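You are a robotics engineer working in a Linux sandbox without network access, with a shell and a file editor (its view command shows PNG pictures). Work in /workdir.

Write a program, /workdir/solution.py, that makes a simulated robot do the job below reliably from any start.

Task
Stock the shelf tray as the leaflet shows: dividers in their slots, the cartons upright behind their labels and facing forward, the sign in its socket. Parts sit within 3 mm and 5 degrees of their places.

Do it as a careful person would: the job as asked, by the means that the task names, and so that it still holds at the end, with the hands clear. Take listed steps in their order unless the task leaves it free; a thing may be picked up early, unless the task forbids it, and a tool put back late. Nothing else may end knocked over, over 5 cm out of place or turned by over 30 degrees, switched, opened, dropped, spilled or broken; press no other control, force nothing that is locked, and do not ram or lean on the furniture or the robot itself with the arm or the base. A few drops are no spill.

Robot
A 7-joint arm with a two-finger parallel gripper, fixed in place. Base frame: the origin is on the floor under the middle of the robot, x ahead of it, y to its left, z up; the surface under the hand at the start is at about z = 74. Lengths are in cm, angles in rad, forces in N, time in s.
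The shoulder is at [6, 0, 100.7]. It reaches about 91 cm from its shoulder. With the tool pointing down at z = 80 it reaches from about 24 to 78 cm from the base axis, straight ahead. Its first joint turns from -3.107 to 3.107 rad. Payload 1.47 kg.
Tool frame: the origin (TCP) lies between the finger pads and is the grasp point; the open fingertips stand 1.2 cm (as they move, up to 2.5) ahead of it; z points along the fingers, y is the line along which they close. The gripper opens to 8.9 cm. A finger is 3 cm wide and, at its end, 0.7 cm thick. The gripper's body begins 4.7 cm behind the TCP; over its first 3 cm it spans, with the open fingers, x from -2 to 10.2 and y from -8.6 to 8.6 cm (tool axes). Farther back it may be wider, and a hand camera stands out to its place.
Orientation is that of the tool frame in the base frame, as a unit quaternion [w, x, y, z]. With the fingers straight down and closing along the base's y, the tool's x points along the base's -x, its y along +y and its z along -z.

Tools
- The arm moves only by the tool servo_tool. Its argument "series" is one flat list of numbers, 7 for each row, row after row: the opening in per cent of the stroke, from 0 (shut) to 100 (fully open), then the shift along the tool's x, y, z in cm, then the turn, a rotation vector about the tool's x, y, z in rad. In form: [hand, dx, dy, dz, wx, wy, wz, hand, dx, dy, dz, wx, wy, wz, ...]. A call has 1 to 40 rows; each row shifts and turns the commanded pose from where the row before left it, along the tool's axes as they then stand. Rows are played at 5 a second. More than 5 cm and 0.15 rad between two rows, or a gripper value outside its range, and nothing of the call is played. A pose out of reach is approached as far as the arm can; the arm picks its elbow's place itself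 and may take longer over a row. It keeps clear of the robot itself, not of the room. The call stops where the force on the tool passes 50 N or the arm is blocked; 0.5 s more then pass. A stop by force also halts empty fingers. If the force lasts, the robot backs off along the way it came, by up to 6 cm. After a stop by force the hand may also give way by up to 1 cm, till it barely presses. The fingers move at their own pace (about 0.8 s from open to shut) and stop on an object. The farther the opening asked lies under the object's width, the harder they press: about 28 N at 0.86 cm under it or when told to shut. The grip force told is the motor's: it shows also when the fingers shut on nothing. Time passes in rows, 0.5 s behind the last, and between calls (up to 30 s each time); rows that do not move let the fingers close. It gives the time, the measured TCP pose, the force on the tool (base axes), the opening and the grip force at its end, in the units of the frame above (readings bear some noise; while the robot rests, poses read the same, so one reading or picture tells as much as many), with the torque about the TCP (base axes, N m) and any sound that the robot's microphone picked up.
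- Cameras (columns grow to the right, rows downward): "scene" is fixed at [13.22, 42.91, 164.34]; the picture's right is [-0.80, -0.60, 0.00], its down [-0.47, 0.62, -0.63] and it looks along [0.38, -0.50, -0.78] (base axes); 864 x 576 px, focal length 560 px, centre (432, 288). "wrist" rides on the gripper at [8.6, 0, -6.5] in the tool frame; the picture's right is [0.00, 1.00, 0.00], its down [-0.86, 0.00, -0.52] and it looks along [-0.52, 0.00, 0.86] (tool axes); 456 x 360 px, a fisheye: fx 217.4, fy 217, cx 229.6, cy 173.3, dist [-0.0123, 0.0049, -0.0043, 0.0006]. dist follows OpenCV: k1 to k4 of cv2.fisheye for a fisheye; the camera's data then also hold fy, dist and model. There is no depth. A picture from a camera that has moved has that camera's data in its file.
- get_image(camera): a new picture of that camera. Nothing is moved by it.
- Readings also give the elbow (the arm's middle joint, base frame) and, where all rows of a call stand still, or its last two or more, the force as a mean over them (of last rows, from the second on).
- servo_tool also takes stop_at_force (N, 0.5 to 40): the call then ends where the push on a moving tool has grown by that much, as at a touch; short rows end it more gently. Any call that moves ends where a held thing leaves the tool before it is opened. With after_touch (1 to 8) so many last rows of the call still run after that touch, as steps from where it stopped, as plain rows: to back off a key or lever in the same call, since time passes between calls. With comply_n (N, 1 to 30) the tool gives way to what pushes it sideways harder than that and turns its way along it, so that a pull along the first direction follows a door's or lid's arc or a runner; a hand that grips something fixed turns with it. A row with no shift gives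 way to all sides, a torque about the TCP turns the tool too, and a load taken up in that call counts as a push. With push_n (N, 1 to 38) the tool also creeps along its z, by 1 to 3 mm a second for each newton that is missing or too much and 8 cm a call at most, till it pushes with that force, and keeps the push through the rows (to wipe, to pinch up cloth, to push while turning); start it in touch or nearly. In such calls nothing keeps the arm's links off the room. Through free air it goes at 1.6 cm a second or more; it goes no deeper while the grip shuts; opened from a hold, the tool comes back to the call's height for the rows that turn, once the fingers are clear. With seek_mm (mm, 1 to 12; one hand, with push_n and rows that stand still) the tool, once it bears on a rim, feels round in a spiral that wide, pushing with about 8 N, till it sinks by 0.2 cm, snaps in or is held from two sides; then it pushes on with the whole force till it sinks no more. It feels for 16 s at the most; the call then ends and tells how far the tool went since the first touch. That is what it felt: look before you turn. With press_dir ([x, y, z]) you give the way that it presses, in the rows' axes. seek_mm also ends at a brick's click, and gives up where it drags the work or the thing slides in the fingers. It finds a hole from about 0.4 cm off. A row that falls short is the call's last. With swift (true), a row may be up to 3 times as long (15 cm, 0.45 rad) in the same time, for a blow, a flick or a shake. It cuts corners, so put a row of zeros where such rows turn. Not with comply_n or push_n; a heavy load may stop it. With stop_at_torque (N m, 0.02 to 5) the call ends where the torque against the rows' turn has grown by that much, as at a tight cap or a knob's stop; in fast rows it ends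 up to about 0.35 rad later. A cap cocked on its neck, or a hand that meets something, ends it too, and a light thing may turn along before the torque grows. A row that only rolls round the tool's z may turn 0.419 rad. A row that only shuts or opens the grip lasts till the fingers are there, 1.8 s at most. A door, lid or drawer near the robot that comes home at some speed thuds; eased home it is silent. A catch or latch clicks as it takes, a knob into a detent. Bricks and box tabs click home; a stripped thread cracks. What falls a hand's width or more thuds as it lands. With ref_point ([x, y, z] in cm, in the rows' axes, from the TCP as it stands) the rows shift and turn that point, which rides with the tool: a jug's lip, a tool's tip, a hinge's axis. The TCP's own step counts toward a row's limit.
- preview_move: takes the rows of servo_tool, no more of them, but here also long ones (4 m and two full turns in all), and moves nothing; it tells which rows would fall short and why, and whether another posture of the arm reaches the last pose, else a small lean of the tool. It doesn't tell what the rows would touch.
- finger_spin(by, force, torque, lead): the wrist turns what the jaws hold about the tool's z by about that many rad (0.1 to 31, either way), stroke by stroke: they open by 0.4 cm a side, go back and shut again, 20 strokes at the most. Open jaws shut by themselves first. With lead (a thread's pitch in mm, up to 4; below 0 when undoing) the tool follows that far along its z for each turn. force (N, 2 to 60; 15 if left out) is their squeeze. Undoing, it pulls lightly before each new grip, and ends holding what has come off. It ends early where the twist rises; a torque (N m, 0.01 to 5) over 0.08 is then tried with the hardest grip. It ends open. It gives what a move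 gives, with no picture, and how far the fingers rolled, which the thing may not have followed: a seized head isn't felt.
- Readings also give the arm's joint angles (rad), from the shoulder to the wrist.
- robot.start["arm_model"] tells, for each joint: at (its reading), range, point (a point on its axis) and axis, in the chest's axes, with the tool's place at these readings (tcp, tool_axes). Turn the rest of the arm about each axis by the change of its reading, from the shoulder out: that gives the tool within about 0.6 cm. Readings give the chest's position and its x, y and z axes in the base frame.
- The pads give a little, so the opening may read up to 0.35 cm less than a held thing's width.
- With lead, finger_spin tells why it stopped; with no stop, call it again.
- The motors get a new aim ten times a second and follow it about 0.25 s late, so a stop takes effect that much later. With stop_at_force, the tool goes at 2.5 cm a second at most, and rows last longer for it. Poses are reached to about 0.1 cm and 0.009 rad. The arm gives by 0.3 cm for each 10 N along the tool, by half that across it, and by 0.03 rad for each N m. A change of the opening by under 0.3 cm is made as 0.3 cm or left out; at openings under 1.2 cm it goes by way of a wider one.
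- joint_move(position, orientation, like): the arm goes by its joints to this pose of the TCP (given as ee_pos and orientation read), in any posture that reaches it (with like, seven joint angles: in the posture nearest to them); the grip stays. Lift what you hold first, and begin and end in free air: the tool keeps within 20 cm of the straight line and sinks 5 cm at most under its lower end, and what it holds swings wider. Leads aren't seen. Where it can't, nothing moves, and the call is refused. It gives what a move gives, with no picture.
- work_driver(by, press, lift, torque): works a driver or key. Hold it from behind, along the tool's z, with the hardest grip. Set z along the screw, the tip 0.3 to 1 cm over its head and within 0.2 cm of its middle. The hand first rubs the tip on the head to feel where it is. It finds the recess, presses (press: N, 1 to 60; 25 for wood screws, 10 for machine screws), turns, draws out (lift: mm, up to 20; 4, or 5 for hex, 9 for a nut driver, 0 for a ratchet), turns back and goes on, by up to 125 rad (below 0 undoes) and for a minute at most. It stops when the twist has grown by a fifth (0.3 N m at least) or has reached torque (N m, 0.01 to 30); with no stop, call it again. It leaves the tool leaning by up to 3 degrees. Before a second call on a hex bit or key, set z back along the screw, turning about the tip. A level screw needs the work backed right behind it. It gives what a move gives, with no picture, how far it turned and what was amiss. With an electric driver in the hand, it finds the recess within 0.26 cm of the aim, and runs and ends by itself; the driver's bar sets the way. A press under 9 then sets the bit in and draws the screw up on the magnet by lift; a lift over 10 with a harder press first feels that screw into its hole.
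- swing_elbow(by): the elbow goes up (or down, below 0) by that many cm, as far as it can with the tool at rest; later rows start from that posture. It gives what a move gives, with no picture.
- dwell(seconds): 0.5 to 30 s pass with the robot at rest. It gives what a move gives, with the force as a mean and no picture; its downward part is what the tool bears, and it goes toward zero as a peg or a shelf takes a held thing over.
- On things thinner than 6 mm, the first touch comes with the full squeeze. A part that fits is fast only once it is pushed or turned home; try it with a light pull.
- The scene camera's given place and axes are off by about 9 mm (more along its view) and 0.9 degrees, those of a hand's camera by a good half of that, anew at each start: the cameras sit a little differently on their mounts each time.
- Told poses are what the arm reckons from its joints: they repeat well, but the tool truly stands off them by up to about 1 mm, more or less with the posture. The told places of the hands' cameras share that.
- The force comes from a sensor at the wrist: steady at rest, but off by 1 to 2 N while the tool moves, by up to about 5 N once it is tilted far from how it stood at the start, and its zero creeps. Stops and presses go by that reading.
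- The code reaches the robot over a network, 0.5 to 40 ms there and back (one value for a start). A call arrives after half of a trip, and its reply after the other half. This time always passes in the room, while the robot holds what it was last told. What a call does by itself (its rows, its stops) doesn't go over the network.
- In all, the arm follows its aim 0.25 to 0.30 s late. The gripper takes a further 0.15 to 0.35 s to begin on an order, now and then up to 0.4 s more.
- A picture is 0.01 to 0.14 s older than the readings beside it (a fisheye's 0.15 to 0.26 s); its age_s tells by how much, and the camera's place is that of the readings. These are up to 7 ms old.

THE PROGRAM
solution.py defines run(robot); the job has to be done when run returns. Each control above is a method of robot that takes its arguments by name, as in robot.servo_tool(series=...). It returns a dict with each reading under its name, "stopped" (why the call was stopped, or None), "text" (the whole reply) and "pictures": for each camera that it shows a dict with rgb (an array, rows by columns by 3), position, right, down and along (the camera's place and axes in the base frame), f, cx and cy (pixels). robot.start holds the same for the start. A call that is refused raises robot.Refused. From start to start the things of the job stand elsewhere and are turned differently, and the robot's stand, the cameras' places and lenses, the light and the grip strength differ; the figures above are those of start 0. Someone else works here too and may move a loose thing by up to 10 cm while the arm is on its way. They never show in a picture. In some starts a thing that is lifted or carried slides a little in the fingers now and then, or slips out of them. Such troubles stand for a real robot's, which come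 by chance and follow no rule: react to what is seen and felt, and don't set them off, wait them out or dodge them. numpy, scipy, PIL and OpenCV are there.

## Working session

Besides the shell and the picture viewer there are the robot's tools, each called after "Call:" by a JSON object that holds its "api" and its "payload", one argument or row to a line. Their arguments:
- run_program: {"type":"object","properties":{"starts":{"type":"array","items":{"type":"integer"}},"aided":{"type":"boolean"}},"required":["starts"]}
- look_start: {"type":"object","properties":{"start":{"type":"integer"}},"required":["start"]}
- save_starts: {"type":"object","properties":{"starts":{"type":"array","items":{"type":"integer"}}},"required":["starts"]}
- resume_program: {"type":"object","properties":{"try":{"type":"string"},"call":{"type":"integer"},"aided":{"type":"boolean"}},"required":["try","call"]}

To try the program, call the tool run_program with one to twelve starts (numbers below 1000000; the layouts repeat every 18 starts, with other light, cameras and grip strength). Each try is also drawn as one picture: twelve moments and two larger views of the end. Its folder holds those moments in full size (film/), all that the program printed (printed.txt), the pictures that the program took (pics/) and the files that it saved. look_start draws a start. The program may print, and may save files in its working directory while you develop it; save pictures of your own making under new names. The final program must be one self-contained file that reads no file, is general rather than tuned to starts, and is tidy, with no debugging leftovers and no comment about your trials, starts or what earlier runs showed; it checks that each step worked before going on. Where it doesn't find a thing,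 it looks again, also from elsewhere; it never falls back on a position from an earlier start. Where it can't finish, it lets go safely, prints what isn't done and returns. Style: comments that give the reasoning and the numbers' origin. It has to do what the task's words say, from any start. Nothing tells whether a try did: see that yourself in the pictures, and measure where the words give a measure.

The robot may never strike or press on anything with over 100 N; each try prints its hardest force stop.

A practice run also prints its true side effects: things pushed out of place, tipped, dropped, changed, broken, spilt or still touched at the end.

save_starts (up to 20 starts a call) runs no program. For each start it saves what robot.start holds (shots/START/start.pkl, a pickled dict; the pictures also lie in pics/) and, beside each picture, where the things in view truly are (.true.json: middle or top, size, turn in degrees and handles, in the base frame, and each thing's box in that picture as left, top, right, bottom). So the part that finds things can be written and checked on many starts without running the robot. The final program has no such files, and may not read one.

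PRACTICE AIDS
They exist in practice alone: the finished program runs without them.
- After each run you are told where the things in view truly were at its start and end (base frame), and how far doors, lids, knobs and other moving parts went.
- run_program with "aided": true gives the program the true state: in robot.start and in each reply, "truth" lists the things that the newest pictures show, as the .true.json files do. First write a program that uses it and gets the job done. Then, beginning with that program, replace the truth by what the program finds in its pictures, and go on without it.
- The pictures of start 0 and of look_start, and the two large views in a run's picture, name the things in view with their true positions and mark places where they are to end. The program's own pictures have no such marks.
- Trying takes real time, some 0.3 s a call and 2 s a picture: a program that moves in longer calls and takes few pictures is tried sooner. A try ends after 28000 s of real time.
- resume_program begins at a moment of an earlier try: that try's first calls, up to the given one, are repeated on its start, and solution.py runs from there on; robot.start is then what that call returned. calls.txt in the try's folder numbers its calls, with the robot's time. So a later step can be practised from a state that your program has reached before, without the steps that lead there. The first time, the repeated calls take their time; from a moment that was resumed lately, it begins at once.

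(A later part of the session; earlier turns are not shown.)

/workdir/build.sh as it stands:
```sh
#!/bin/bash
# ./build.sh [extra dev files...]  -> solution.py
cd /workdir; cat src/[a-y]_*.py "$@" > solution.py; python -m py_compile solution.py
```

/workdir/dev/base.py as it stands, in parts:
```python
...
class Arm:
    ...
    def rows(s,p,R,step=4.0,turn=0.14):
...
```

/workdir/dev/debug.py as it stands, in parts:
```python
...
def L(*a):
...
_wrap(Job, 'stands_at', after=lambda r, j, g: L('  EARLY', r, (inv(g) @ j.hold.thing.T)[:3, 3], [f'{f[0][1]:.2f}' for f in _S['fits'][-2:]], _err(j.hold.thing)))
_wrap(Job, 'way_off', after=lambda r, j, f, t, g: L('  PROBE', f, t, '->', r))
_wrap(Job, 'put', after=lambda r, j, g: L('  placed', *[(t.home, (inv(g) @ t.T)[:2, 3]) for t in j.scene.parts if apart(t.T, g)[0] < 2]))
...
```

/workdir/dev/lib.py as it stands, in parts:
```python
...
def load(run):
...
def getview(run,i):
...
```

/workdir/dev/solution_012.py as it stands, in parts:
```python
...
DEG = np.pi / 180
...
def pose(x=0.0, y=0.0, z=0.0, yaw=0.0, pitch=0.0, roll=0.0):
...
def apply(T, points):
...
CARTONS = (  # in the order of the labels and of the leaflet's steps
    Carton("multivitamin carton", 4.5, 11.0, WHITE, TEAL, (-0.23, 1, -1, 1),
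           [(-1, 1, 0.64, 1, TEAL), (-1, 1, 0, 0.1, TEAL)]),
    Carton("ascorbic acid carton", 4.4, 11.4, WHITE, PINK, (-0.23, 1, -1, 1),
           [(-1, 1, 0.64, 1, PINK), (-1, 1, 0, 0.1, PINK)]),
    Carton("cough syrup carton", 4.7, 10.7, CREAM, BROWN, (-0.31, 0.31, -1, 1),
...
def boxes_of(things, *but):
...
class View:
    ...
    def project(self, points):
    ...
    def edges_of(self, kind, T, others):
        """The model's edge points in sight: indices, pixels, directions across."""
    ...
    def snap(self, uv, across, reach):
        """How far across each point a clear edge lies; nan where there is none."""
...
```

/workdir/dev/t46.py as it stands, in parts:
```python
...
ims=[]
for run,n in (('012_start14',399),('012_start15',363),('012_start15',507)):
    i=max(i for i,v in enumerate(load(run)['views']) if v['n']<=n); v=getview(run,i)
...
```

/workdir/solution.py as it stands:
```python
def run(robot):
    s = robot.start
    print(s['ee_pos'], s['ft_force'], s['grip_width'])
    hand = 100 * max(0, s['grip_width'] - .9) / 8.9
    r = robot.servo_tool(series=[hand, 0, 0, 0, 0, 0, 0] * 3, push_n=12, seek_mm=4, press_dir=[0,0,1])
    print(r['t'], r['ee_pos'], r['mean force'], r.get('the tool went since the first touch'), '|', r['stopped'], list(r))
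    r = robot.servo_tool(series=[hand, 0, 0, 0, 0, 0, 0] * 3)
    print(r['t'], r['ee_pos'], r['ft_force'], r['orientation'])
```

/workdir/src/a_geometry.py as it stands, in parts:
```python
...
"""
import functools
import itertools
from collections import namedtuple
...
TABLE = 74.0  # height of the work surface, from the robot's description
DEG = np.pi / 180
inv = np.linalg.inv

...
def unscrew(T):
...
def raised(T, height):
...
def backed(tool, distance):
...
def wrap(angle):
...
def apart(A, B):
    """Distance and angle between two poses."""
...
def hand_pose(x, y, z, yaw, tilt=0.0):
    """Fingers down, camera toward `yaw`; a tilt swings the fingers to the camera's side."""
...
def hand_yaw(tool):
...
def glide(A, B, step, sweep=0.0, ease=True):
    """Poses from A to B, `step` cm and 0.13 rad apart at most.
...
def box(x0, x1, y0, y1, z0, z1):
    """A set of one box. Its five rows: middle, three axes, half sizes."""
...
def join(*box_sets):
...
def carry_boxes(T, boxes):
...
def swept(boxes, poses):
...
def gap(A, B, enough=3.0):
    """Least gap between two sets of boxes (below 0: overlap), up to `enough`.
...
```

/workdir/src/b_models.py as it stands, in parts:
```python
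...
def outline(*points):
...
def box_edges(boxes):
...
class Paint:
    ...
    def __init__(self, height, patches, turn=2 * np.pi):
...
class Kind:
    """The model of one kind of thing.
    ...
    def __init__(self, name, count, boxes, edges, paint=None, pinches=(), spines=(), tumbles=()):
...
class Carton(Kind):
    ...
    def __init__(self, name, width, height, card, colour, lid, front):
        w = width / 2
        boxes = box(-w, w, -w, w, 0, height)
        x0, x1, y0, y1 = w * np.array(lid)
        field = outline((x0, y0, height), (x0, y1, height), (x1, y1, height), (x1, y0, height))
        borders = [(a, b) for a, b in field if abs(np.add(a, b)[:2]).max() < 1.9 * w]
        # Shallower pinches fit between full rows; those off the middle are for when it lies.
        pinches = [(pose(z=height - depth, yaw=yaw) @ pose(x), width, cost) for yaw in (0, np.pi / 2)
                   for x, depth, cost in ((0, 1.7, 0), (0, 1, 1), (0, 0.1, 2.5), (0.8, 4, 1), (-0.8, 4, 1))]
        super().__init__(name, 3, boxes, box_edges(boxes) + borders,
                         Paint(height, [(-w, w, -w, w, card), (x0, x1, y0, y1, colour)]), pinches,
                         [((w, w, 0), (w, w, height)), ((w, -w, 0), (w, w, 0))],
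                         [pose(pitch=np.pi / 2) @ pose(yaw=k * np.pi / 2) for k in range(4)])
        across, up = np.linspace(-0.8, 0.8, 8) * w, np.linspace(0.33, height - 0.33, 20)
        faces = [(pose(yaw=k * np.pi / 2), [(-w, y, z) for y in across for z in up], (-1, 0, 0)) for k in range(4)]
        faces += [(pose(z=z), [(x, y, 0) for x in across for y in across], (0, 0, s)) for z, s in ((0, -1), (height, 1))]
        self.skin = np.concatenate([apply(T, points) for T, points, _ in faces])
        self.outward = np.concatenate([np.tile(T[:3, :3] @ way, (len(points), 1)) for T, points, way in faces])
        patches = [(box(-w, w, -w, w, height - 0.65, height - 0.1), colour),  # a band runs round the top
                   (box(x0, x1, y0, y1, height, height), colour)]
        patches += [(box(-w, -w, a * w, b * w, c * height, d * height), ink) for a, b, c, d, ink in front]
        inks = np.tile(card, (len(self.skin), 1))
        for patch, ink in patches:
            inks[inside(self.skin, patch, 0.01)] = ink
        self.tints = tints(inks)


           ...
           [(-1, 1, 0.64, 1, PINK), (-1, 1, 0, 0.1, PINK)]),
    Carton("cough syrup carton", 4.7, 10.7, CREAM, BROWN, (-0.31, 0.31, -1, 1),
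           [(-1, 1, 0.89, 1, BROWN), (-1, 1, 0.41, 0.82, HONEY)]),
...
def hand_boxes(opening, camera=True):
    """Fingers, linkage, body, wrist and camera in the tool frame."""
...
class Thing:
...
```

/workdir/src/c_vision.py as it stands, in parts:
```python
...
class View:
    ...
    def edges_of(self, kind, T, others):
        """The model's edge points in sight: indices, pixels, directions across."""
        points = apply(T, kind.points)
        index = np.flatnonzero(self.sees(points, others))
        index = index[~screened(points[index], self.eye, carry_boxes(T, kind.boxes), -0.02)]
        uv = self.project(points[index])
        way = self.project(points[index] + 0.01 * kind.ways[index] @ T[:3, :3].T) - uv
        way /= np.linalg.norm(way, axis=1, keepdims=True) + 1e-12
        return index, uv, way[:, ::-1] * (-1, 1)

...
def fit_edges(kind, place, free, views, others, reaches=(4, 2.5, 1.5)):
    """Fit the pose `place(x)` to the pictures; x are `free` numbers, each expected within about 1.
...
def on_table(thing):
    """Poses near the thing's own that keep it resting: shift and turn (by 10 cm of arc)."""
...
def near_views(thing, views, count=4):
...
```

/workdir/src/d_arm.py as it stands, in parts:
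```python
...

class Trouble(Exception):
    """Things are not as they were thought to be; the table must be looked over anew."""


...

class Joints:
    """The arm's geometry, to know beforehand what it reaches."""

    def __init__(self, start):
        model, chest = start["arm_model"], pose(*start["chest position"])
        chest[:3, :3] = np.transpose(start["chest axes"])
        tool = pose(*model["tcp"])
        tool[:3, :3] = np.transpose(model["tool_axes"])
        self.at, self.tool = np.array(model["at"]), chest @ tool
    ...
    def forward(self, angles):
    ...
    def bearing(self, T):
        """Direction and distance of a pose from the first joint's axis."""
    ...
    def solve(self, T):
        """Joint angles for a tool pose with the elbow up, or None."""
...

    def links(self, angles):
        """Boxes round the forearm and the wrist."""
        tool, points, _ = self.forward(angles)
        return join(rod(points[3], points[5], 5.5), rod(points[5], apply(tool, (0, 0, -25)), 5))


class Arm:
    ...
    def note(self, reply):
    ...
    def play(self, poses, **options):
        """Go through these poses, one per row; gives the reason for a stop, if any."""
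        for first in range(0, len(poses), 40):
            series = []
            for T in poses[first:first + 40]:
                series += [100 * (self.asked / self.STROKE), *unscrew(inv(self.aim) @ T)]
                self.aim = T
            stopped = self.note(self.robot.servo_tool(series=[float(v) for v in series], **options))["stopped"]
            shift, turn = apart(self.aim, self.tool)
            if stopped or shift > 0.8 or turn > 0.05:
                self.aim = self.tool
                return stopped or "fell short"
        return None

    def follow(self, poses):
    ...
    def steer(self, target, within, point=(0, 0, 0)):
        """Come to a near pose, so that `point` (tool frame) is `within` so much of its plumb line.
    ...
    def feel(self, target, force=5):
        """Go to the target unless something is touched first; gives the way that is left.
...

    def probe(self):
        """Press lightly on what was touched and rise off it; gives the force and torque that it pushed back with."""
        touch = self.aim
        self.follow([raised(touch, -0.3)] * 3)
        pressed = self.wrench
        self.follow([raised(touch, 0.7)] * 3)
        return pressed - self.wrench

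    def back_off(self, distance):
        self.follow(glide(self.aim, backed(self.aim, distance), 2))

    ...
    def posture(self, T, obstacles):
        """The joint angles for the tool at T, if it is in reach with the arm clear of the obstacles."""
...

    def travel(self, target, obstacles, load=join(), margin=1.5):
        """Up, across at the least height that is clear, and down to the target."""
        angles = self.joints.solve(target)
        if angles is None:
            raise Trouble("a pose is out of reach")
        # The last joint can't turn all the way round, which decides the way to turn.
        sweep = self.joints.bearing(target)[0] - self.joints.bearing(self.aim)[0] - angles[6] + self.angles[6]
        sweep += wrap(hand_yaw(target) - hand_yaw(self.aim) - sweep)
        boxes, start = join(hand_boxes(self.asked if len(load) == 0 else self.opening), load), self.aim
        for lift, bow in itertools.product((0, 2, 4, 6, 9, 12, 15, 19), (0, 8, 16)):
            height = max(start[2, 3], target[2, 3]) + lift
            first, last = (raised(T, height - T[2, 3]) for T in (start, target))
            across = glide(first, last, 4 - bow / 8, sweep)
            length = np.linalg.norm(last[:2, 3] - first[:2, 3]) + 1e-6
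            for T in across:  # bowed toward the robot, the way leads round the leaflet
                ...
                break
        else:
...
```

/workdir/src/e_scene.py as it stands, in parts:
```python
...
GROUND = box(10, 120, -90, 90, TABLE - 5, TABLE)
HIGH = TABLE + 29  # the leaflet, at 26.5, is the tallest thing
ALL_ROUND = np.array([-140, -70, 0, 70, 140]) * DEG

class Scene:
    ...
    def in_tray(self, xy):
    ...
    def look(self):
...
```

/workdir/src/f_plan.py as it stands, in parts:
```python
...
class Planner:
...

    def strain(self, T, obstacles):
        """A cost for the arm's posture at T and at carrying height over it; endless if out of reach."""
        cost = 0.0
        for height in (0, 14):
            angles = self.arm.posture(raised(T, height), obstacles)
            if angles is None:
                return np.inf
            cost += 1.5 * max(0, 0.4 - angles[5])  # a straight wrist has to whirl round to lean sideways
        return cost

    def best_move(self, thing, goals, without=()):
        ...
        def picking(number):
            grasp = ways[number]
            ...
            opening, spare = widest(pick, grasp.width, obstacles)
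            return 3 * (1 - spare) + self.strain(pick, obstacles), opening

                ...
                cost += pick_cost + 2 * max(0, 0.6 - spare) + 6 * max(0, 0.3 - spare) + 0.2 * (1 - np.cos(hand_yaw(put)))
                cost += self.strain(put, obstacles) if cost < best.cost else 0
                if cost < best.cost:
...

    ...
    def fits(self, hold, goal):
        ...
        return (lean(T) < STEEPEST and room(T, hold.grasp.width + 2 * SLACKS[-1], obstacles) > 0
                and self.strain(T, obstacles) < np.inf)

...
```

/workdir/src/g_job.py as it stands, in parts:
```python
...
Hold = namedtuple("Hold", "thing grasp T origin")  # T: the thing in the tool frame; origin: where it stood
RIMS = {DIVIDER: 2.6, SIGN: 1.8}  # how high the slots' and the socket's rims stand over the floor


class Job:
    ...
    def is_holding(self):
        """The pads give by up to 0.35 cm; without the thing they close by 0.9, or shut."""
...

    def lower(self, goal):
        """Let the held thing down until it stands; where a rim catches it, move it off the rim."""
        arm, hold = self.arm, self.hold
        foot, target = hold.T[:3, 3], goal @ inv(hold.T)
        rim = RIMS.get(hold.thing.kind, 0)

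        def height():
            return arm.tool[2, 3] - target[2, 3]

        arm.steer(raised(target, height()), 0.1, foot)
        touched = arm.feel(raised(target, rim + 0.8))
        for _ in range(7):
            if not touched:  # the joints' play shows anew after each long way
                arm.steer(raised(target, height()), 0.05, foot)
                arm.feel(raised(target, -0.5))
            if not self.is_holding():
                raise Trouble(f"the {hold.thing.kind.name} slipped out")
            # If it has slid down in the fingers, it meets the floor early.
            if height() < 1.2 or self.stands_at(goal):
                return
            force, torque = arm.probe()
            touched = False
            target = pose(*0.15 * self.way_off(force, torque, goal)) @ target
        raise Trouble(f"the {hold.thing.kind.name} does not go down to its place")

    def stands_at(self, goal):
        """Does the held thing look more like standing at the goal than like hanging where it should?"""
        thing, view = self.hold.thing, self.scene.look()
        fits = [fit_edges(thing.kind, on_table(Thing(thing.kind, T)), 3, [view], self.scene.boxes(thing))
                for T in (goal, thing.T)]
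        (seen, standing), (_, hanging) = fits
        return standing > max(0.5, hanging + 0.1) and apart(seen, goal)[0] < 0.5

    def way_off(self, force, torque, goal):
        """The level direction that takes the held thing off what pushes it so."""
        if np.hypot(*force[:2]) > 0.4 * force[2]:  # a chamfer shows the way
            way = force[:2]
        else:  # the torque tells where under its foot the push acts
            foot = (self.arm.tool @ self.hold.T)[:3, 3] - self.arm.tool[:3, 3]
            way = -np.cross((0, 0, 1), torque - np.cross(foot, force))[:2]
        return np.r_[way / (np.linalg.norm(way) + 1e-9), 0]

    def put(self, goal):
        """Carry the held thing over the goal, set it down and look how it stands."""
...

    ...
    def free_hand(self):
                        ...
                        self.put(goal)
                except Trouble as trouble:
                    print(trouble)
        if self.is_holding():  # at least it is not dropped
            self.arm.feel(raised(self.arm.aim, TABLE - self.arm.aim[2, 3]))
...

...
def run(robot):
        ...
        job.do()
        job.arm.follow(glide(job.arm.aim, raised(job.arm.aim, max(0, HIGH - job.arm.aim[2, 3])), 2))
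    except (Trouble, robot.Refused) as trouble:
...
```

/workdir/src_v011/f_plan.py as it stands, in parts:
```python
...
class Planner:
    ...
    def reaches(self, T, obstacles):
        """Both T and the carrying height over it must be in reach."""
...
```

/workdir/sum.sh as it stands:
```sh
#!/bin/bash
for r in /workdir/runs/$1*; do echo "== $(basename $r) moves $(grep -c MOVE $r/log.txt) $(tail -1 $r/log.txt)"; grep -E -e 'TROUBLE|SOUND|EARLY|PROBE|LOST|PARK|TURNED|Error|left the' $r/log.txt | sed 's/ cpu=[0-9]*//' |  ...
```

```bash
cd /workdir && cp dev/solution_012.py solution.py && cat > dev/t47.py <<'E'
from lib import *
import re
items=[]
for run in ['012_start7','012_start9','012_start12','012_start14','012_start15']:
    t=open(f'/workdir/runs/{run}/log.txt').read()
    for m in re.finditer(r'view (\d+)\n[^\n]*settle (cough|multi|ascor|aller) (\S+) \(([^,]*),([^,]*),(\S*) y(\S*)',t):
        items.append((run,int(m[1]),m[2],float(m[3]),[float(m[k]) for k in (4,5,6,7)]))
for nm,K in zip(('multi','ascor','cough','aller'),CARTONS):
    its=[i for i in items if i[2]==nm and i[4][2]<74.1]
    print(nm,len(its),np.round(np.percentile([i[3] for i in its],[0,25,50,75]),2))
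    # per-edge signed offset (cm, outward positive) for top edges and lid borders
    rec={}
    for run,i,_,sh,(x,y,z,yaw) in its:
        v=getview(run,i); T=pose(x,y,z,yaw*DEG)
        others=boxes_of([t for t in v.things if np.linalg.norm(t.xy-(x,y))>1])
        idx,uv,ac=v.edges_of(K,T,others); s=v.snap(uv,ac,3)
        P=K.points[idx]; W=K.ways[idx]
        for p,w,u,a,d in zip(P,W,uv,ac,s):
            if abs(w[2])>.5: key='vert'; out=np.r_[np.sign(p[:2]),0]/1.414
            else:
                k=0 if abs(w[1])>.5 else 1; out=np.zeros(3); out[k]=np.sign(p[k]); key=f'{"xy"[k]}={p[k]:.2f},z={p[2]:.1f}'
            g=(v.project(apply(T,p+.1*out))-u)@a/.1
            rec.setdefault(key,[]).append((d/g if abs(g)>3 else np.nan,d))
    for k,r in sorted(rec.items()):
        r=np.array(r); print('  ',k,len(r),'nan %.2f'%np.isnan(r[:,1]).mean(),'ok %.2f'%(abs(r[:,1])<.8).mean(),'off',np.round(np.nanpercentile(r[:,0],[20,50,80]),2))
E
cd dev && python t47.py
```

```text
multi 15 [0.6  0.76 0.8  0.86]
   vert 509 nan 0.06 ok 0.86 off [-0.04 -0.02 -0.  ]
   x=-0.52,z=11.0 165 nan 0.01 ok 0.95 off [-0.    0.01  0.03]
   x=-2.25,z=11.0 165 nan 0.00 ok 0.66 off [-0.09 -0.05 -0.03]
   x=2.25,z=0.0 76 nan 0.01 ok 0.96 off [-0.03 -0.01  0.01]
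   x=2.25,z=11.0 165 nan 0.00 ok 0.85 off [-0.01  0.01  0.05]
   y=-2.25,z=0.0 11 nan 0.09 ok 0.91 off [-0.05 -0.02  0.01]
   y=-2.25,z=11.0 165 nan 0.00 ok 0.68 off [-0.07 -0.03 -0.01]
   y=2.25,z=11.0 165 nan 0.00 ok 0.47 off [-0.11 -0.06 -0.02]
ascor 17 [0.65 0.73 0.77 0.83]
   vert 816 nan 0.04 ok 0.89 off [-0.04 -0.02 -0.  ]
   x=-0.51,z=11.4 187 nan 0.00 ok 0.88 off [-0.02  0.    0.01]
   x=-2.20,z=11.4 187 nan 0.00 ok 0.46 off [-0.11 -0.07 -0.03]
   x=2.20,z=0.0 99 nan 0.00 ok 0.98 off [-0.02 -0.01  0.04]
   x=2.20,z=11.4 187 nan 0.01 ok 0.75 off [-0.04 -0.01  0.03]
   y=-2.20,z=0.0 88 nan 0.01 ok 0.94 off [-0.01  0.03  0.06]
   y=-2.20,z=11.4 187 nan 0.00 ok 0.70 off [-0.07 -0.02  0.01]
   y=2.20,z=11.4 187 nan 0.00 ok 0.34 off [-0.14 -0.08 -0.03]
cough 19 [0.47 0.52 0.58 0.7 ]
   vert 709 nan 0.15 ok 0.75 off [-0.04 -0.02 -0.  ]
   x=-0.73,z=10.7 209 nan 0.00 ok 0.31 off [-0.1  -0.08 -0.04]
   x=-2.35,z=10.7 209 nan 0.00 ok 0.39 off [-0.1  -0.07 -0.04]
   x=0.73,z=10.7 209 nan 0.00 ok 0.38 off [-0.1  -0.07 -0.04]
   x=2.35,z=0.0 28 nan 0.04 ok 0.96 off [-0.04 -0.01  0.05]
   x=2.35,z=10.7 209 nan 0.00 ok 0.73 off [-0.07 -0.03 -0.  ]
   y=-2.35,z=0.0 132 nan 0.02 ok 0.95 off [-0.03 -0.01  0.  ]
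   y=-2.35,z=10.7 209 nan 0.00 ok 0.82 off [-0.05 -0.01  0.02]
   y=2.35,z=10.7 209 nan 0.00 ok 0.35 off [-0.12 -0.09 -0.05]
aller 17 [0.61 0.69 0.73 0.78]
   vert 722 nan 0.15 ok 0.75 off [-0.04 -0.02 -0.  ]
   x=-2.30,z=10.7 187 nan 0.00 ok 0.37 off [-0.11 -0.08 -0.05]
   x=2.30,z=0.0 66 nan 0.06 ok 0.94 off [-0.02 -0.01  0.  ]
   x=2.30,z=10.7 187 nan 0.00 ok 0.89 off [-0.04 -0.02  0.01]
   y=-2.30,z=0.0 99 nan 0.05 ok 0.94 off [-0.02 -0.    0.01]
   y=-2.30,z=10.7 187 nan 0.00 ok 0.78 off [-0.06 -0.01  0.01]
   y=0.90,z=10.7 187 nan 0.02 ok 0.97 off [-0.01  0.01  0.02]
   y=2.30,z=10.7 187 nan 0.00 ok 0.28 off [-0.12 -0.1  -0.05]
```

```bash
cd /workdir && python - <<'E'
import pickle
d=pickle.load(open('runs/012_start7/views.pkl','rb'))['views']
for t in d[0]['truth']: print(t)
E
cat > dev/t48.py <<'E'
from lib import *
import re
items=[]
for run in ['012_start7','012_start9','012_start12','012_start14','012_start15']:
    t=open(f'/workdir/runs/{run}/log.txt').read()
    for m in re.finditer(r'view (\d+)\n[^\n]*settle (cough|multi|ascor|aller) (\S+) \(([^,]*),([^,]*),(\S*) y(\S*)',t):
        items.append((run,int(m[1]),m[2],float(m[3]),[float(m[k]) for k in (4,5,6,7)]))
def mk(width,height,lid,inset,vin):
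    w=width/2; t=w-inset; v=w-vin
    x0,x1,y0,y1=np.clip(w*np.array(lid),-t,t)
    sq=lambda r,z:[(-r,-r,z),(-r,r,z),(r,r,z),(r,-r,z)]
    field = outline((x0, y0, height), (x0, y1, height), (x1, y1, height), (x1, y0, height))
    borders = [(a, b) for a, b in field if abs(np.add(a, b)[:2]).max() < 1.9 * w]
    return Kind('c',3,box(-v,v,-v,v,0,height),outline(*sq(t,height))+outline(*sq(v,0))+list(zip(sq(v,0),sq(v,height)))+borders)
for nm,K,lid in zip(('multi','ascor','cough','aller'),CARTONS,((-.23,1,-1,1),(-.23,1,-1,1),(-.28,.28,-1,1),(-1,1,.39,1))):
    its=[i for i in items if i[2]==nm]
    data=[]
    for run,i,_,sh,(x,y,z,yaw) in its[::2]:
        v=getview(run,i); data.append(([v],pose(x,y,z,yaw*DEG),boxes_of([t for t in v.things if np.linalg.norm(t.xy-(x,y))>1]),z>74.1))
    for run in ['012_start7','012_start12']:
        vs=[getview(run,i) for i in range(15)]; th=getview(run,20).things
        for t in th:
            if t.kind is K: data.append((near_views(t,vs),t.T,boxes_of(th,t),2))
    for v in vs: pass
    print(nm)
    for dh,inset,vin in ((0,0,0),(0,.03,.02),(0,.05,.02),(0,.07,.02),(-.1,.02,.02),(-.1,.04,.02),(-.2,.02,.02),(-.05,.05,.02)):
        k=mk(K.size[0],K.size[2]+dh,lid,inset,vin); r={0:[],1:[],2:[]}
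        for views,T,others,c in data:
            r[int(c)].append(fit_edges(k,on_table(Thing(k,T)),3,views,others)[1])
        print('  ',dh,inset,vin,*[f'{np.mean(x):.2f}/{np.min(x):.2f}' for x in r.values()])
E
cd dev && python t48.py
```

```text
{'name': 'shelf divider', 'centre': [40.3, 28.1, 77.0], 'size': [1.2, 16.4, 6.0], 'yaw': -87.0, 'tilt': 0, 'foot_top_z': [74.0, 80.0]}
{'name': 'shelf divider', 'centre': [36.5, 34.2, 77.0], 'size': [1.2, 16.4, 6.0], 'yaw': -76.0, 'tilt': 0, 'foot_top_z': [74.0, 80.0]}
{'name': 'shelf divider', 'centre': [36.3, 41.9, 77.0], 'size': [1.2, 16.4, 6.0], 'yaw': -104.0, 'tilt': 0, 'foot_top_z': [74.0, 80.0]}
{'name': 'shelf divider', 'centre': [37.1, -8.9, 77.0], 'size': [1.2, 16.4, 6.0], 'yaw': -100.0, 'tilt': 0, 'foot_top_z': [74.0, 80.0]}
{'name': 'shelf divider', 'centre': [38.4, -17.4, 77.0], 'size': [1.2, 16.4, 6.0], 'yaw': -90.0, 'tilt': 0, 'foot_top_z': [74.0, 80.0]}
{'name': 'multivitamin carton', 'centre': [59.3, -13.5, 79.5], 'size': [4.5, 4.5, 11.0], 'yaw': -111.0, 'tilt': 0, 'foot_top_z': [74.0, 85.0]}
{'name': 'multivitamin carton', 'centre': [50.8, 33.2, 79.5], 'size': [4.5, 4.5, 11.0], 'yaw': -83.0, 'tilt': 0, 'foot_top_z': [74.0, 85.0]}
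{'name': 'multivitamin carton', 'centre': [60.1, 54.9, 79.5], 'size': [4.5, 4.5, 11.0], 'yaw': -73.0, 'tilt': 0, 'foot_top_z': [74.0, 85.0]}
{'name': 'ascorbic acid carton', 'centre': [49.1, 54.9, 79.7], 'size': [4.4, 4.4, 11.4], 'yaw': -40.0, 'tilt': 0, 'foot_top_z': [74.0, 85.4]}
{'name': 'ascorbic acid carton', 'centre': [59.5, -21.9, 79.7], 'size': [4.4, 4.4, 11.4], 'yaw': 18.0, 'tilt': 0, 'foot_top_z': [74.0, 85.4]}
{'name': 'ascorbic acid carton', 'centre': [51.7, -13.0, 79.7], 'size': [4.4, 4.4, 11.4], 'yaw': -108.0, 'tilt': 0, 'foot_top_z': [74.0, 85.4]}
{'name': 'cough syrup carton', 'centre': [52.5, 39.9, 79.3], 'size': [4.7, 4.7, 10.7], 'yaw': 1.0, 'tilt': 0, 'foot_top_z': [74.0, 84.7]}
{'name': 'cough syrup carton', 'centre': [63.5, -29.2, 79.3], 'size': [4.7, 4.7, 10.7], 'yaw': -77.0, 'tilt': 0, 'foot_top_z': [74.0, 84.7]}
{'name': 'cough syrup carton', 'centre': [48.9, -34.4, 79.3], 'size': [4.7, 4.7, 10.7], 'yaw': -156.0, 'tilt': 0, 'foot_top_z': [74.0, 84.7]}
{'name': 'allergy syrup carton', 'centre': [55.4, 46.6, 79.3], 'size': [4.6, 4.6, 10.7], 'yaw': -94.0, 'tilt': 0, 'foot_top_z': [74.0, 84.7]}
{'name': 'allergy syrup carton', 'centre': [50.8, -20.7, 79.3], 'size': [4.6, 4.6, 10.7], 'yaw': -88.0, 'tilt': 0, 'foot_top_z': [74.0, 84.7]}
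multi
   0 0 0 0.79/0.60 0.76/0.76 0.49/0.38
   0 0.03 0.02 0.89/0.77 0.86/0.86 0.49/0.37
   0 0.05 0.02 0.89/0.78 0.87/0.87 0.49/0.34
   0 0.07 0.02 0.86/0.78 0.84/0.84 0.49/0.37
   -0.1 0.02 0.02 0.89/0.82 0.89/0.89 0.51/0.37
   -0.1 0.04 0.02 0.86/0.75 0.87/0.87 0.49/0.37
   -0.2 0.02 0.02 0.79/0.53 0.88/0.88 0.50/0.42
   -0.05 0.05 0.02 0.87/0.81 0.86/0.86 0.48/0.36
ascor
   0 0 0 0.78/0.64 0.78/0.71 0.48/0.26
   0 0.03 0.02 0.87/0.78 0.86/0.72 0.49/0.26
   0 0.05 0.02 0.91/0.83 0.88/0.81 0.49/0.26
   0 0.07 0.02 0.90/0.77 0.81/0.70 0.49/0.27
   -0.1 0.02 0.02 0.90/0.81 0.85/0.73 0.51/0.26
   -0.1 0.04 0.02 0.91/0.82 0.85/0.76 0.52/0.26
   -0.2 0.02 0.02 0.85/0.74 0.84/0.73 0.51/0.25
   -0.05 0.05 0.02 0.92/0.85 0.86/0.74 0.50/0.26
cough
   0 0 0 0.76/0.64 0.87/0.81 0.39/0.26
   0 0.03 0.02 0.89/0.80 0.95/0.91 0.42/0.28
   0 0.05 0.02 0.92/0.86 0.94/0.87 0.41/0.28
   0 0.07 0.02 0.90/0.83 0.83/0.70 0.41/0.30
   -0.1 0.02 0.02 0.91/0.85 0.95/0.89 0.44/0.29
   -0.1 0.04 0.02 0.92/0.87 0.90/0.82 0.44/0.30
   -0.2 0.02 0.02 0.88/0.80 0.89/0.78 0.41/0.31
   -0.05 0.05 0.02 0.92/0.85 0.90/0.84 0.41/0.29
aller
   0 0 0 0.73/0.61 0.96/0.96 0.44/0.33
   0 0.03 0.02 0.87/0.78 0.97/0.97 0.44/0.34
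   0 0.05 0.02 0.88/0.74 0.87/0.87 0.44/0.33
   0 0.07 0.02 0.85/0.75 0.75/0.75 0.44/0.32
   -0.1 0.02 0.02 0.86/0.72 0.97/0.97 0.45/0.35
   -0.1 0.04 0.02 0.86/0.73 0.81/0.81 0.45/0.36
   -0.2 0.02 0.02 0.81/0.61 0.74/0.74 0.45/0.36
   -0.05 0.05 0.02 0.87/0.74 0.81/0.81 0.45/0.35
```

```bash
cd /workdir/dev && sed -i 's/for dh,inset,vin in .*/for dh,inset,vin in ((0,.03,.03),(0,.04,.04),(-.05,.03,.03),(-.05,.025,.025),(-.1,.02,.02)):/; s/^    for run in \[.012_start7.,.012_start12.\]:/    for run in []:/; /for v in vs: pass/d; s/r={0:\[\],1:\[\],2:\[\]}/r={0:[],1:[]}/; s/its\[::2\]/its/' t48.py && python t48.py
```

```text
multi
   0 0.03 0.03 0.89/0.80 0.88/0.75
   0 0.04 0.04 0.90/0.81 0.88/0.75
   -0.05 0.03 0.03 0.90/0.82 0.88/0.77
   -0.05 0.025 0.025 0.90/0.81 0.88/0.77
   -0.1 0.02 0.02 0.89/0.82 0.88/0.77
ascor
   0 0.03 0.03 0.89/0.79 0.91/0.72
   0 0.04 0.04 0.91/0.81 0.90/0.74
   -0.05 0.03 0.03 0.91/0.81 0.90/0.72
   -0.05 0.025 0.025 0.91/0.81 0.91/0.74
   -0.1 0.02 0.02 0.90/0.81 0.91/0.73
cough
   0 0.03 0.03 0.89/0.78 0.96/0.86
   0 0.04 0.04 0.92/0.85 0.96/0.88
   -0.05 0.03 0.03 0.91/0.86 0.96/0.88
   -0.05 0.025 0.025 0.90/0.82 0.96/0.86
   -0.1 0.02 0.02 0.91/0.85 0.96/0.88
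aller
   0 0.03 0.03 0.87/0.75 0.89/0.05
   0 0.04 0.04 0.88/0.75 0.88/0.07
   -0.05 0.03 0.03 0.87/0.74 0.88/0.07
   -0.05 0.025 0.025 0.87/0.72 0.89/0.05
   -0.1 0.02 0.02 0.85/0.72 0.88/0.05
```

```bash
cd /workdir && python - <<'E'
import re
def sub(f,a,b):
    s=open(f).read(); assert s.count(a)==1,(f,a,s.count(a)); open(f,'w').write(s.replace(a,b))
m='src/b_models.py'
sub(m,"""        super().__init__(name, 3, boxes, box_edges(boxes) + borders,
""","""        r = w - 0.04  # the edges are bevelled and show that much inside the faces
        super().__init__(name, 3, boxes, box_edges(box(-r, r, -r, r, 0, height)) + borders,
""")
sub(m,"(-0.31, 0.31, -1, 1)","(-0.28, 0.28, -1, 1)")
sub('src/c_vision.py',"carry_boxes(T, kind.boxes), -0.02)]","carry_boxes(T, kind.boxes), -0.06)]")

a='src/d_arm.py'
sub(a,'''    def links(self, angles):''','''    def in_reach(self, T):
        """The pose, drawn toward the robot as far as it takes to reach it."""
        azimuth = self.bearing(T)[0]
        drawn = (pose(-d * np.cos(azimuth), -d * np.sin(azimuth)) @ T for d in range(0, 25, 2))
        return next((near for near in drawn if self.solve(near) is not None), T)

    def over(self, T, height):
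        """Poses that lead up from T to this height, plumb as far as the arm reaches."""
        poses = glide(T, raised(T, height - T[2, 3]), 2.5) if height > T[2, 3] + 0.01 else []
        return poses if poses and self.solve(poses[-1]) is not None else [self.in_reach(P) for P in poses]

    def links(self, angles):''')
sub(a,'''        """Go through these poses, one per row; gives the reason for a stop, if any."""
''','''        """Go through these poses, a row each or more if need be; gives the reason for a stop, if any."""
        poses = [T for A, B in zip([self.aim, *poses], poses) for T in glide(A, B, 4.9, ease=False)]
''')
sub(a,'''    def probe(self):
        """Press lightly on what was touched and rise off it; gives the force and torque that it pushed back with."""
        touch = self.aim
        self.follow([raised(touch, -0.3)] * 3)
        pressed = self.wrench
        self.follow([raised(touch, 0.7)] * 3)
        return pressed - self.wrench
''','''    def press(self):
        """Go 0.3 cm down from a touch, which gives about 5 N on a firm thing; gives force and torque."""
        self.follow([raised(self.aim, -0.3)] * 3)
        return self.wrench
''')
s=open(a).read()
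i=s.index('    def travel(')
s=s[:i]+'''    def unwind(self):
        """Rows can wind the arm toward its joints' limits; high over the table, a joint move undoes that."""
        self.follow(self.joints.over(self.aim, HIGH + 6))  # a joint move may sink by 5
        azimuth, (x, y, _) = self.joints.bearing(self.aim)[0], self.joints.points[0]
        rest = hand_pose(x + 45 * np.cos(azimuth), y + 45 * np.sin(azimuth), HIGH + 6, azimuth)
        turn = np.roll(Rotation.from_matrix(rest[:3, :3]).as_quat(), 1)
        with contextlib.suppress(self.robot.Refused):
            self.note(self.robot.joint_move(position=rest[:3, 3].tolist(), orientation=turn.tolist(),
                                            like=self.joints.solve(rest).tolist()))
            self.aim = self.tool

    def travel(self, target, obstacles, load=join(), margin=1.5):
        """Up, across at the least height that is clear, and down to the target."""
        angles = self.joints.solve(target)
        if angles is None:
            raise Trouble("a pose is out of reach")
        if len(load) == 0 and abs(self.angles[[2, 4]]).max() > 1.8:
            self.unwind()
        # The last joint can't turn all the way round, which decides the way to turn.
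        sweep = self.joints.bearing(target)[0] - self.joints.bearing(self.aim)[0] - roll(angles) + roll(self.angles)
        sweep += wrap(hand_yaw(target) - hand_yaw(self.aim) - sweep)
        boxes = join(hand_boxes(self.asked if len(load) == 0 else self.opening), load)
        for lift, bow in itertools.product((0, 2, 4, 6, 9, 12, 15, 19), (0, 8, 16)):
            if bow == 0:
                up, down = ([T, *self.joints.over(T, max(self.aim[2, 3], target[2, 3]) + lift)] for T in (self.aim, target))
            first, across = up[-1], glide(up[-1], down[-1], 4 - bow / 8, sweep)
            length = np.linalg.norm(down[-1][:2, 3] - first[:2, 3]) + 1e-6
            for T in across:  # bowed toward the robot, the way leads round the leaflet
                T[0, 3] -= min(bow, length / 2) * np.sin(np.pi * np.linalg.norm(T[:2, 3] - first[:2, 3]) / length)
            if gap(swept(boxes, [first, *across]), obstacles, margin) >= margin:
                break
        else:
            raise Trouble("no way is free")
        self.follow(up[1:] + across + down[-2::-1])
        if self.elbow[2] < self.joints.forward(angles)[1][3, 2] - 1.5:  # rows let it drift to the side
            self.note(self.robot.swing_elbow(by=25))


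'''
s=s.replace('''class Joints:''','''def roll(angles):
    """How far the wrist is rolled: as it straightens, the fifth joint adds to the last."""
    return angles[6] + angles[4] * np.cos(angles[5])


class Joints:''')
open(a,'w').write(s)
sub('src/a_geometry.py','import functools\n','import contextlib\nimport functools\n')
sub('src/e_scene.py','HIGH = TABLE + 29  # the leaflet, at 26.5, is the tallest thing\n','')
sub('src/a_geometry.py',"DEG = np.pi / 180\n","HIGH = TABLE + 29  # clears the tallest thing, the leaflet at 26.5\nDEG = np.pi / 180\n")

p='src/f_plan.py'
sub(p,'''    def strain(self, T, obstacles):
        """A cost for the arm's posture at T and at carrying height over it; endless if out of reach."""
        cost = 0.0
        for height in (0, 14):
            angles = self.arm.posture(raised(T, height), obstacles)
            if angles is None:
                return np.inf
            cost += 1.5 * max(0, 0.4 - angles[5])  # a straight wrist has to whirl round to lean sideways
''','''    def strain(self, T, grasp, obstacles):
        """A cost for the arm's postures at T, backed off from it and over it; endless if out of reach."""
        cost = 0.0
        for P in (T, backed(T, grasp.standoff + 1), raised(T, 14)):
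            angles = self.arm.posture(P, obstacles)
            if angles is None:
                return np.inf
            cost += 2 * max(0, 0.4 - abs(angles[5]))  # a straight wrist has to whirl round to lean sideways
''')
sub(p,"self.strain(pick, obstacles)","self.strain(pick, grasp, obstacles)")
sub(p,"self.strain(put, obstacles)","self.strain(put, grasp, obstacles)")
sub(p,"self.strain(T, obstacles) < np.inf","self.strain(T, hold.grasp, obstacles) < np.inf")
E
python - <<'E'
import sys; sys.path.insert(0,'/workdir/dev')
from lib import *
J=Joints(load('012_start15')['start'])
# check the roll formula: sign of j5 against j7 near a straight wrist
q=np.array([0,.3,0,2.3,0,0.0,0]); A=J.forward(q)[0]
for d in ([0,0,0,0,.3,0,0],[0,0,0,0,0,0,.3]): print(unscrew(inv(A)@J.forward(q+d)[0])[3:])
t=time.time(); 
for _ in range(20): J.solve(hand_pose(60,20,85,.3))
print((time.time()-t)/20)
t=time.time(); print(J.in_reach(hand_pose(80,20,110,.3))[:3,3],time.time()-t)
E
```

```text
[ 0.  -0.   0.3]
[0.  0.  0.3]
0.0008585214614868164
[ 64.55  15.83 110.  ] 0.030447959899902344
```

```bash
cd /workdir && cat > dev/ed.py <<'E'
def sub(f,a,b):
    f='/workdir/'+f
    s=open(f).read(); assert s.count(a)==1,(f,a,s.count(a)); open(f,'w').write(s.replace(a,b))
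def between(f,a,b,new):
    f='/workdir/'+f
    s=open(f).read(); i=s.index(a); j=s.index(b,i+1) if b else len(s); open(f,'w').write(s[:i]+new+s[j:])
A,B,C,D,E,F,G=['src/'+n+'.py' for n in 'a_geometry b_models c_vision d_arm e_scene f_plan g_job'.split()]
E
cd dev && python - <<'X'
from ed import *
sub(F,"0.4 - abs(angles[5])","0.4 - angles[5]")
between(D,"    def press(self):","    def back_off",'''    def press(self, free):
        """Go down from a touch until something bears the tool, by 0.6 cm at most.

        Gives the force and the torque over the `free` ones; 0.3 cm on a firm thing make about 5 N.
        """
        for _ in range(2):
            self.follow([raised(self.aim, -0.3)] * 3)
            if self.wrench[0, 2] - free[0, 2] > BEARS:
                break
        return self.wrench - free

''')
sub(D,'class Trouble(Exception):','BEARS = 2.5  # an upward force that is well over the sensor\'s noise and the friction in a slot\n\n\nclass Trouble(Exception):')
between(D,"        for first in range(0, len(poses), 40):","            shift, turn = apart(self.aim, self.tool)",'''        for rows in (poses[first:first + 40] for first in range(0, len(poses), 40)):
            series = [float(value) for A, B in zip([self.aim, *rows], rows)
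                      for value in (100 * (self.asked / self.STROKE), *unscrew(inv(A) @ B))]
            stopped = self.note(self.robot.servo_tool(series=series, **options))["stopped"]
            self.aim = rows[-1]
''')
sub(G,"RIMS = {DIVIDER: 2.6, SIGN: 1.8}  # how high the slots' and the socket's rims stand over the floor\n","")
between(G,"    def lower(self, goal):","    def put(self, goal):",'''    def lower(self, goal):
        """Let the held thing down until it stands; where a rim catches it, move it off the rim."""
        arm, hold, kind = self.arm, self.hold, self.hold.thing.kind
        foot, target = hold.T[:3, 3], goal @ inv(hold.T)
        rim = 1.8 if kind is SIGN else 2.6  # of the socket and of the slots, over the tray's floor

        def height():
            return arm.tool[2, 3] - target[2, 3]

        arm.steer(raised(target, height()), 0.1, foot)
        free = arm.wrench
        # The joints' play shows anew after a long way, so the aim is set again just before it counts.
        if not arm.feel(raised(target, 0.8 if kind in CARTONS else rim + 0.8)):
            arm.steer(raised(target, height()), 0.05, foot)
            arm.feel(raised(target, -0.5))
        for _ in range(9):
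            if not self.is_holding():
                raise Trouble(f"the {kind.name} slipped out")
            if height() < 0.3:
                return
            force, torque = arm.press(free)
            if force[2] < BEARS:  # a chamfer has led it in; the arm gives about 0.02 cm per N
                target = pose(*(arm.tool[:2, 3] - target[:2, 3] + 0.02 * force[:2])) @ target
            elif height() < rim - 0.45 or not self.scene.in_tray(goal[:2, 3]) or self.stands_at(goal):
                return  # it had slid down in the fingers, and so it met the floor early
            else:
                target = pose(*0.15 * self.way_off(force, torque)) @ target
                arm.follow([raised(arm.aim, 1)] * 2)
                arm.steer(raised(target, height()), 0.05, foot)
            arm.feel(raised(target, -0.5))
        raise Trouble(f"the {kind.name} does not go down to its place")

    def stands_at(self, goal):
        """Does the held thing look more like standing at the goal than like hanging where it should?"""
        thing, view = self.hold.thing, self.scene.look()
        fits = [fit_edges(thing.kind, on_table(Thing(thing.kind, T)), 3, [view], self.scene.boxes(thing))
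                for T in (goal, thing.T)]
        (seen, standing), (_, hanging) = fits
        return standing > max(0.62, hanging + 0.1) and apart(seen, goal)[0] < 0.5

    def way_off(self, force, torque):
        """The level direction that takes the held thing off what pushes it so.

        A chamfer pushes the right way by itself; of a flat rim, the torque tells on which side it is.
        """
        foot = self.arm.tool[:3, :3] @ self.hold.T[:3, 3]
        side = np.cross((0, 0, 1), torque - np.cross(foot, force)) / (self.hold.thing.kind.size[0] / 2)
        way = (force - side)[:2]
        return way / (np.linalg.norm(way) + 1e-9)

''')
sub(G,"            except Trouble as trouble:\n                print(trouble)\n                known = False","            except (Trouble, self.arm.robot.Refused) as trouble:\n                print(trouble)\n                known = False")
sub(G,"job.arm.follow(glide(job.arm.aim, raised(job.arm.aim, max(0, HIGH - job.arm.aim[2, 3])), 2))","job.arm.follow(job.arm.joints.over(job.arm.aim, HIGH))")
sub('dev/debug.py',"lambda r, j, f, t, g: L('  PROBE', f, t, '->', r))","lambda r, j, f, t: L('  NUDGE', r))\n_wrap(Arm, 'press', after=lambda r, a, f: L('  PRESS', *r))\n_wrap(Arm, 'unwind', after=lambda r, a: L('  UNWOUND', a.angles))")
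sub('sum.sh',"PROBE","PRESS|NUDGE|UNWOUND")
X
cd .. && ./build.sh dev/debug.py && python -m pyflakes solution.py | head
```

```text
python3.13: No module named pyflakes
```

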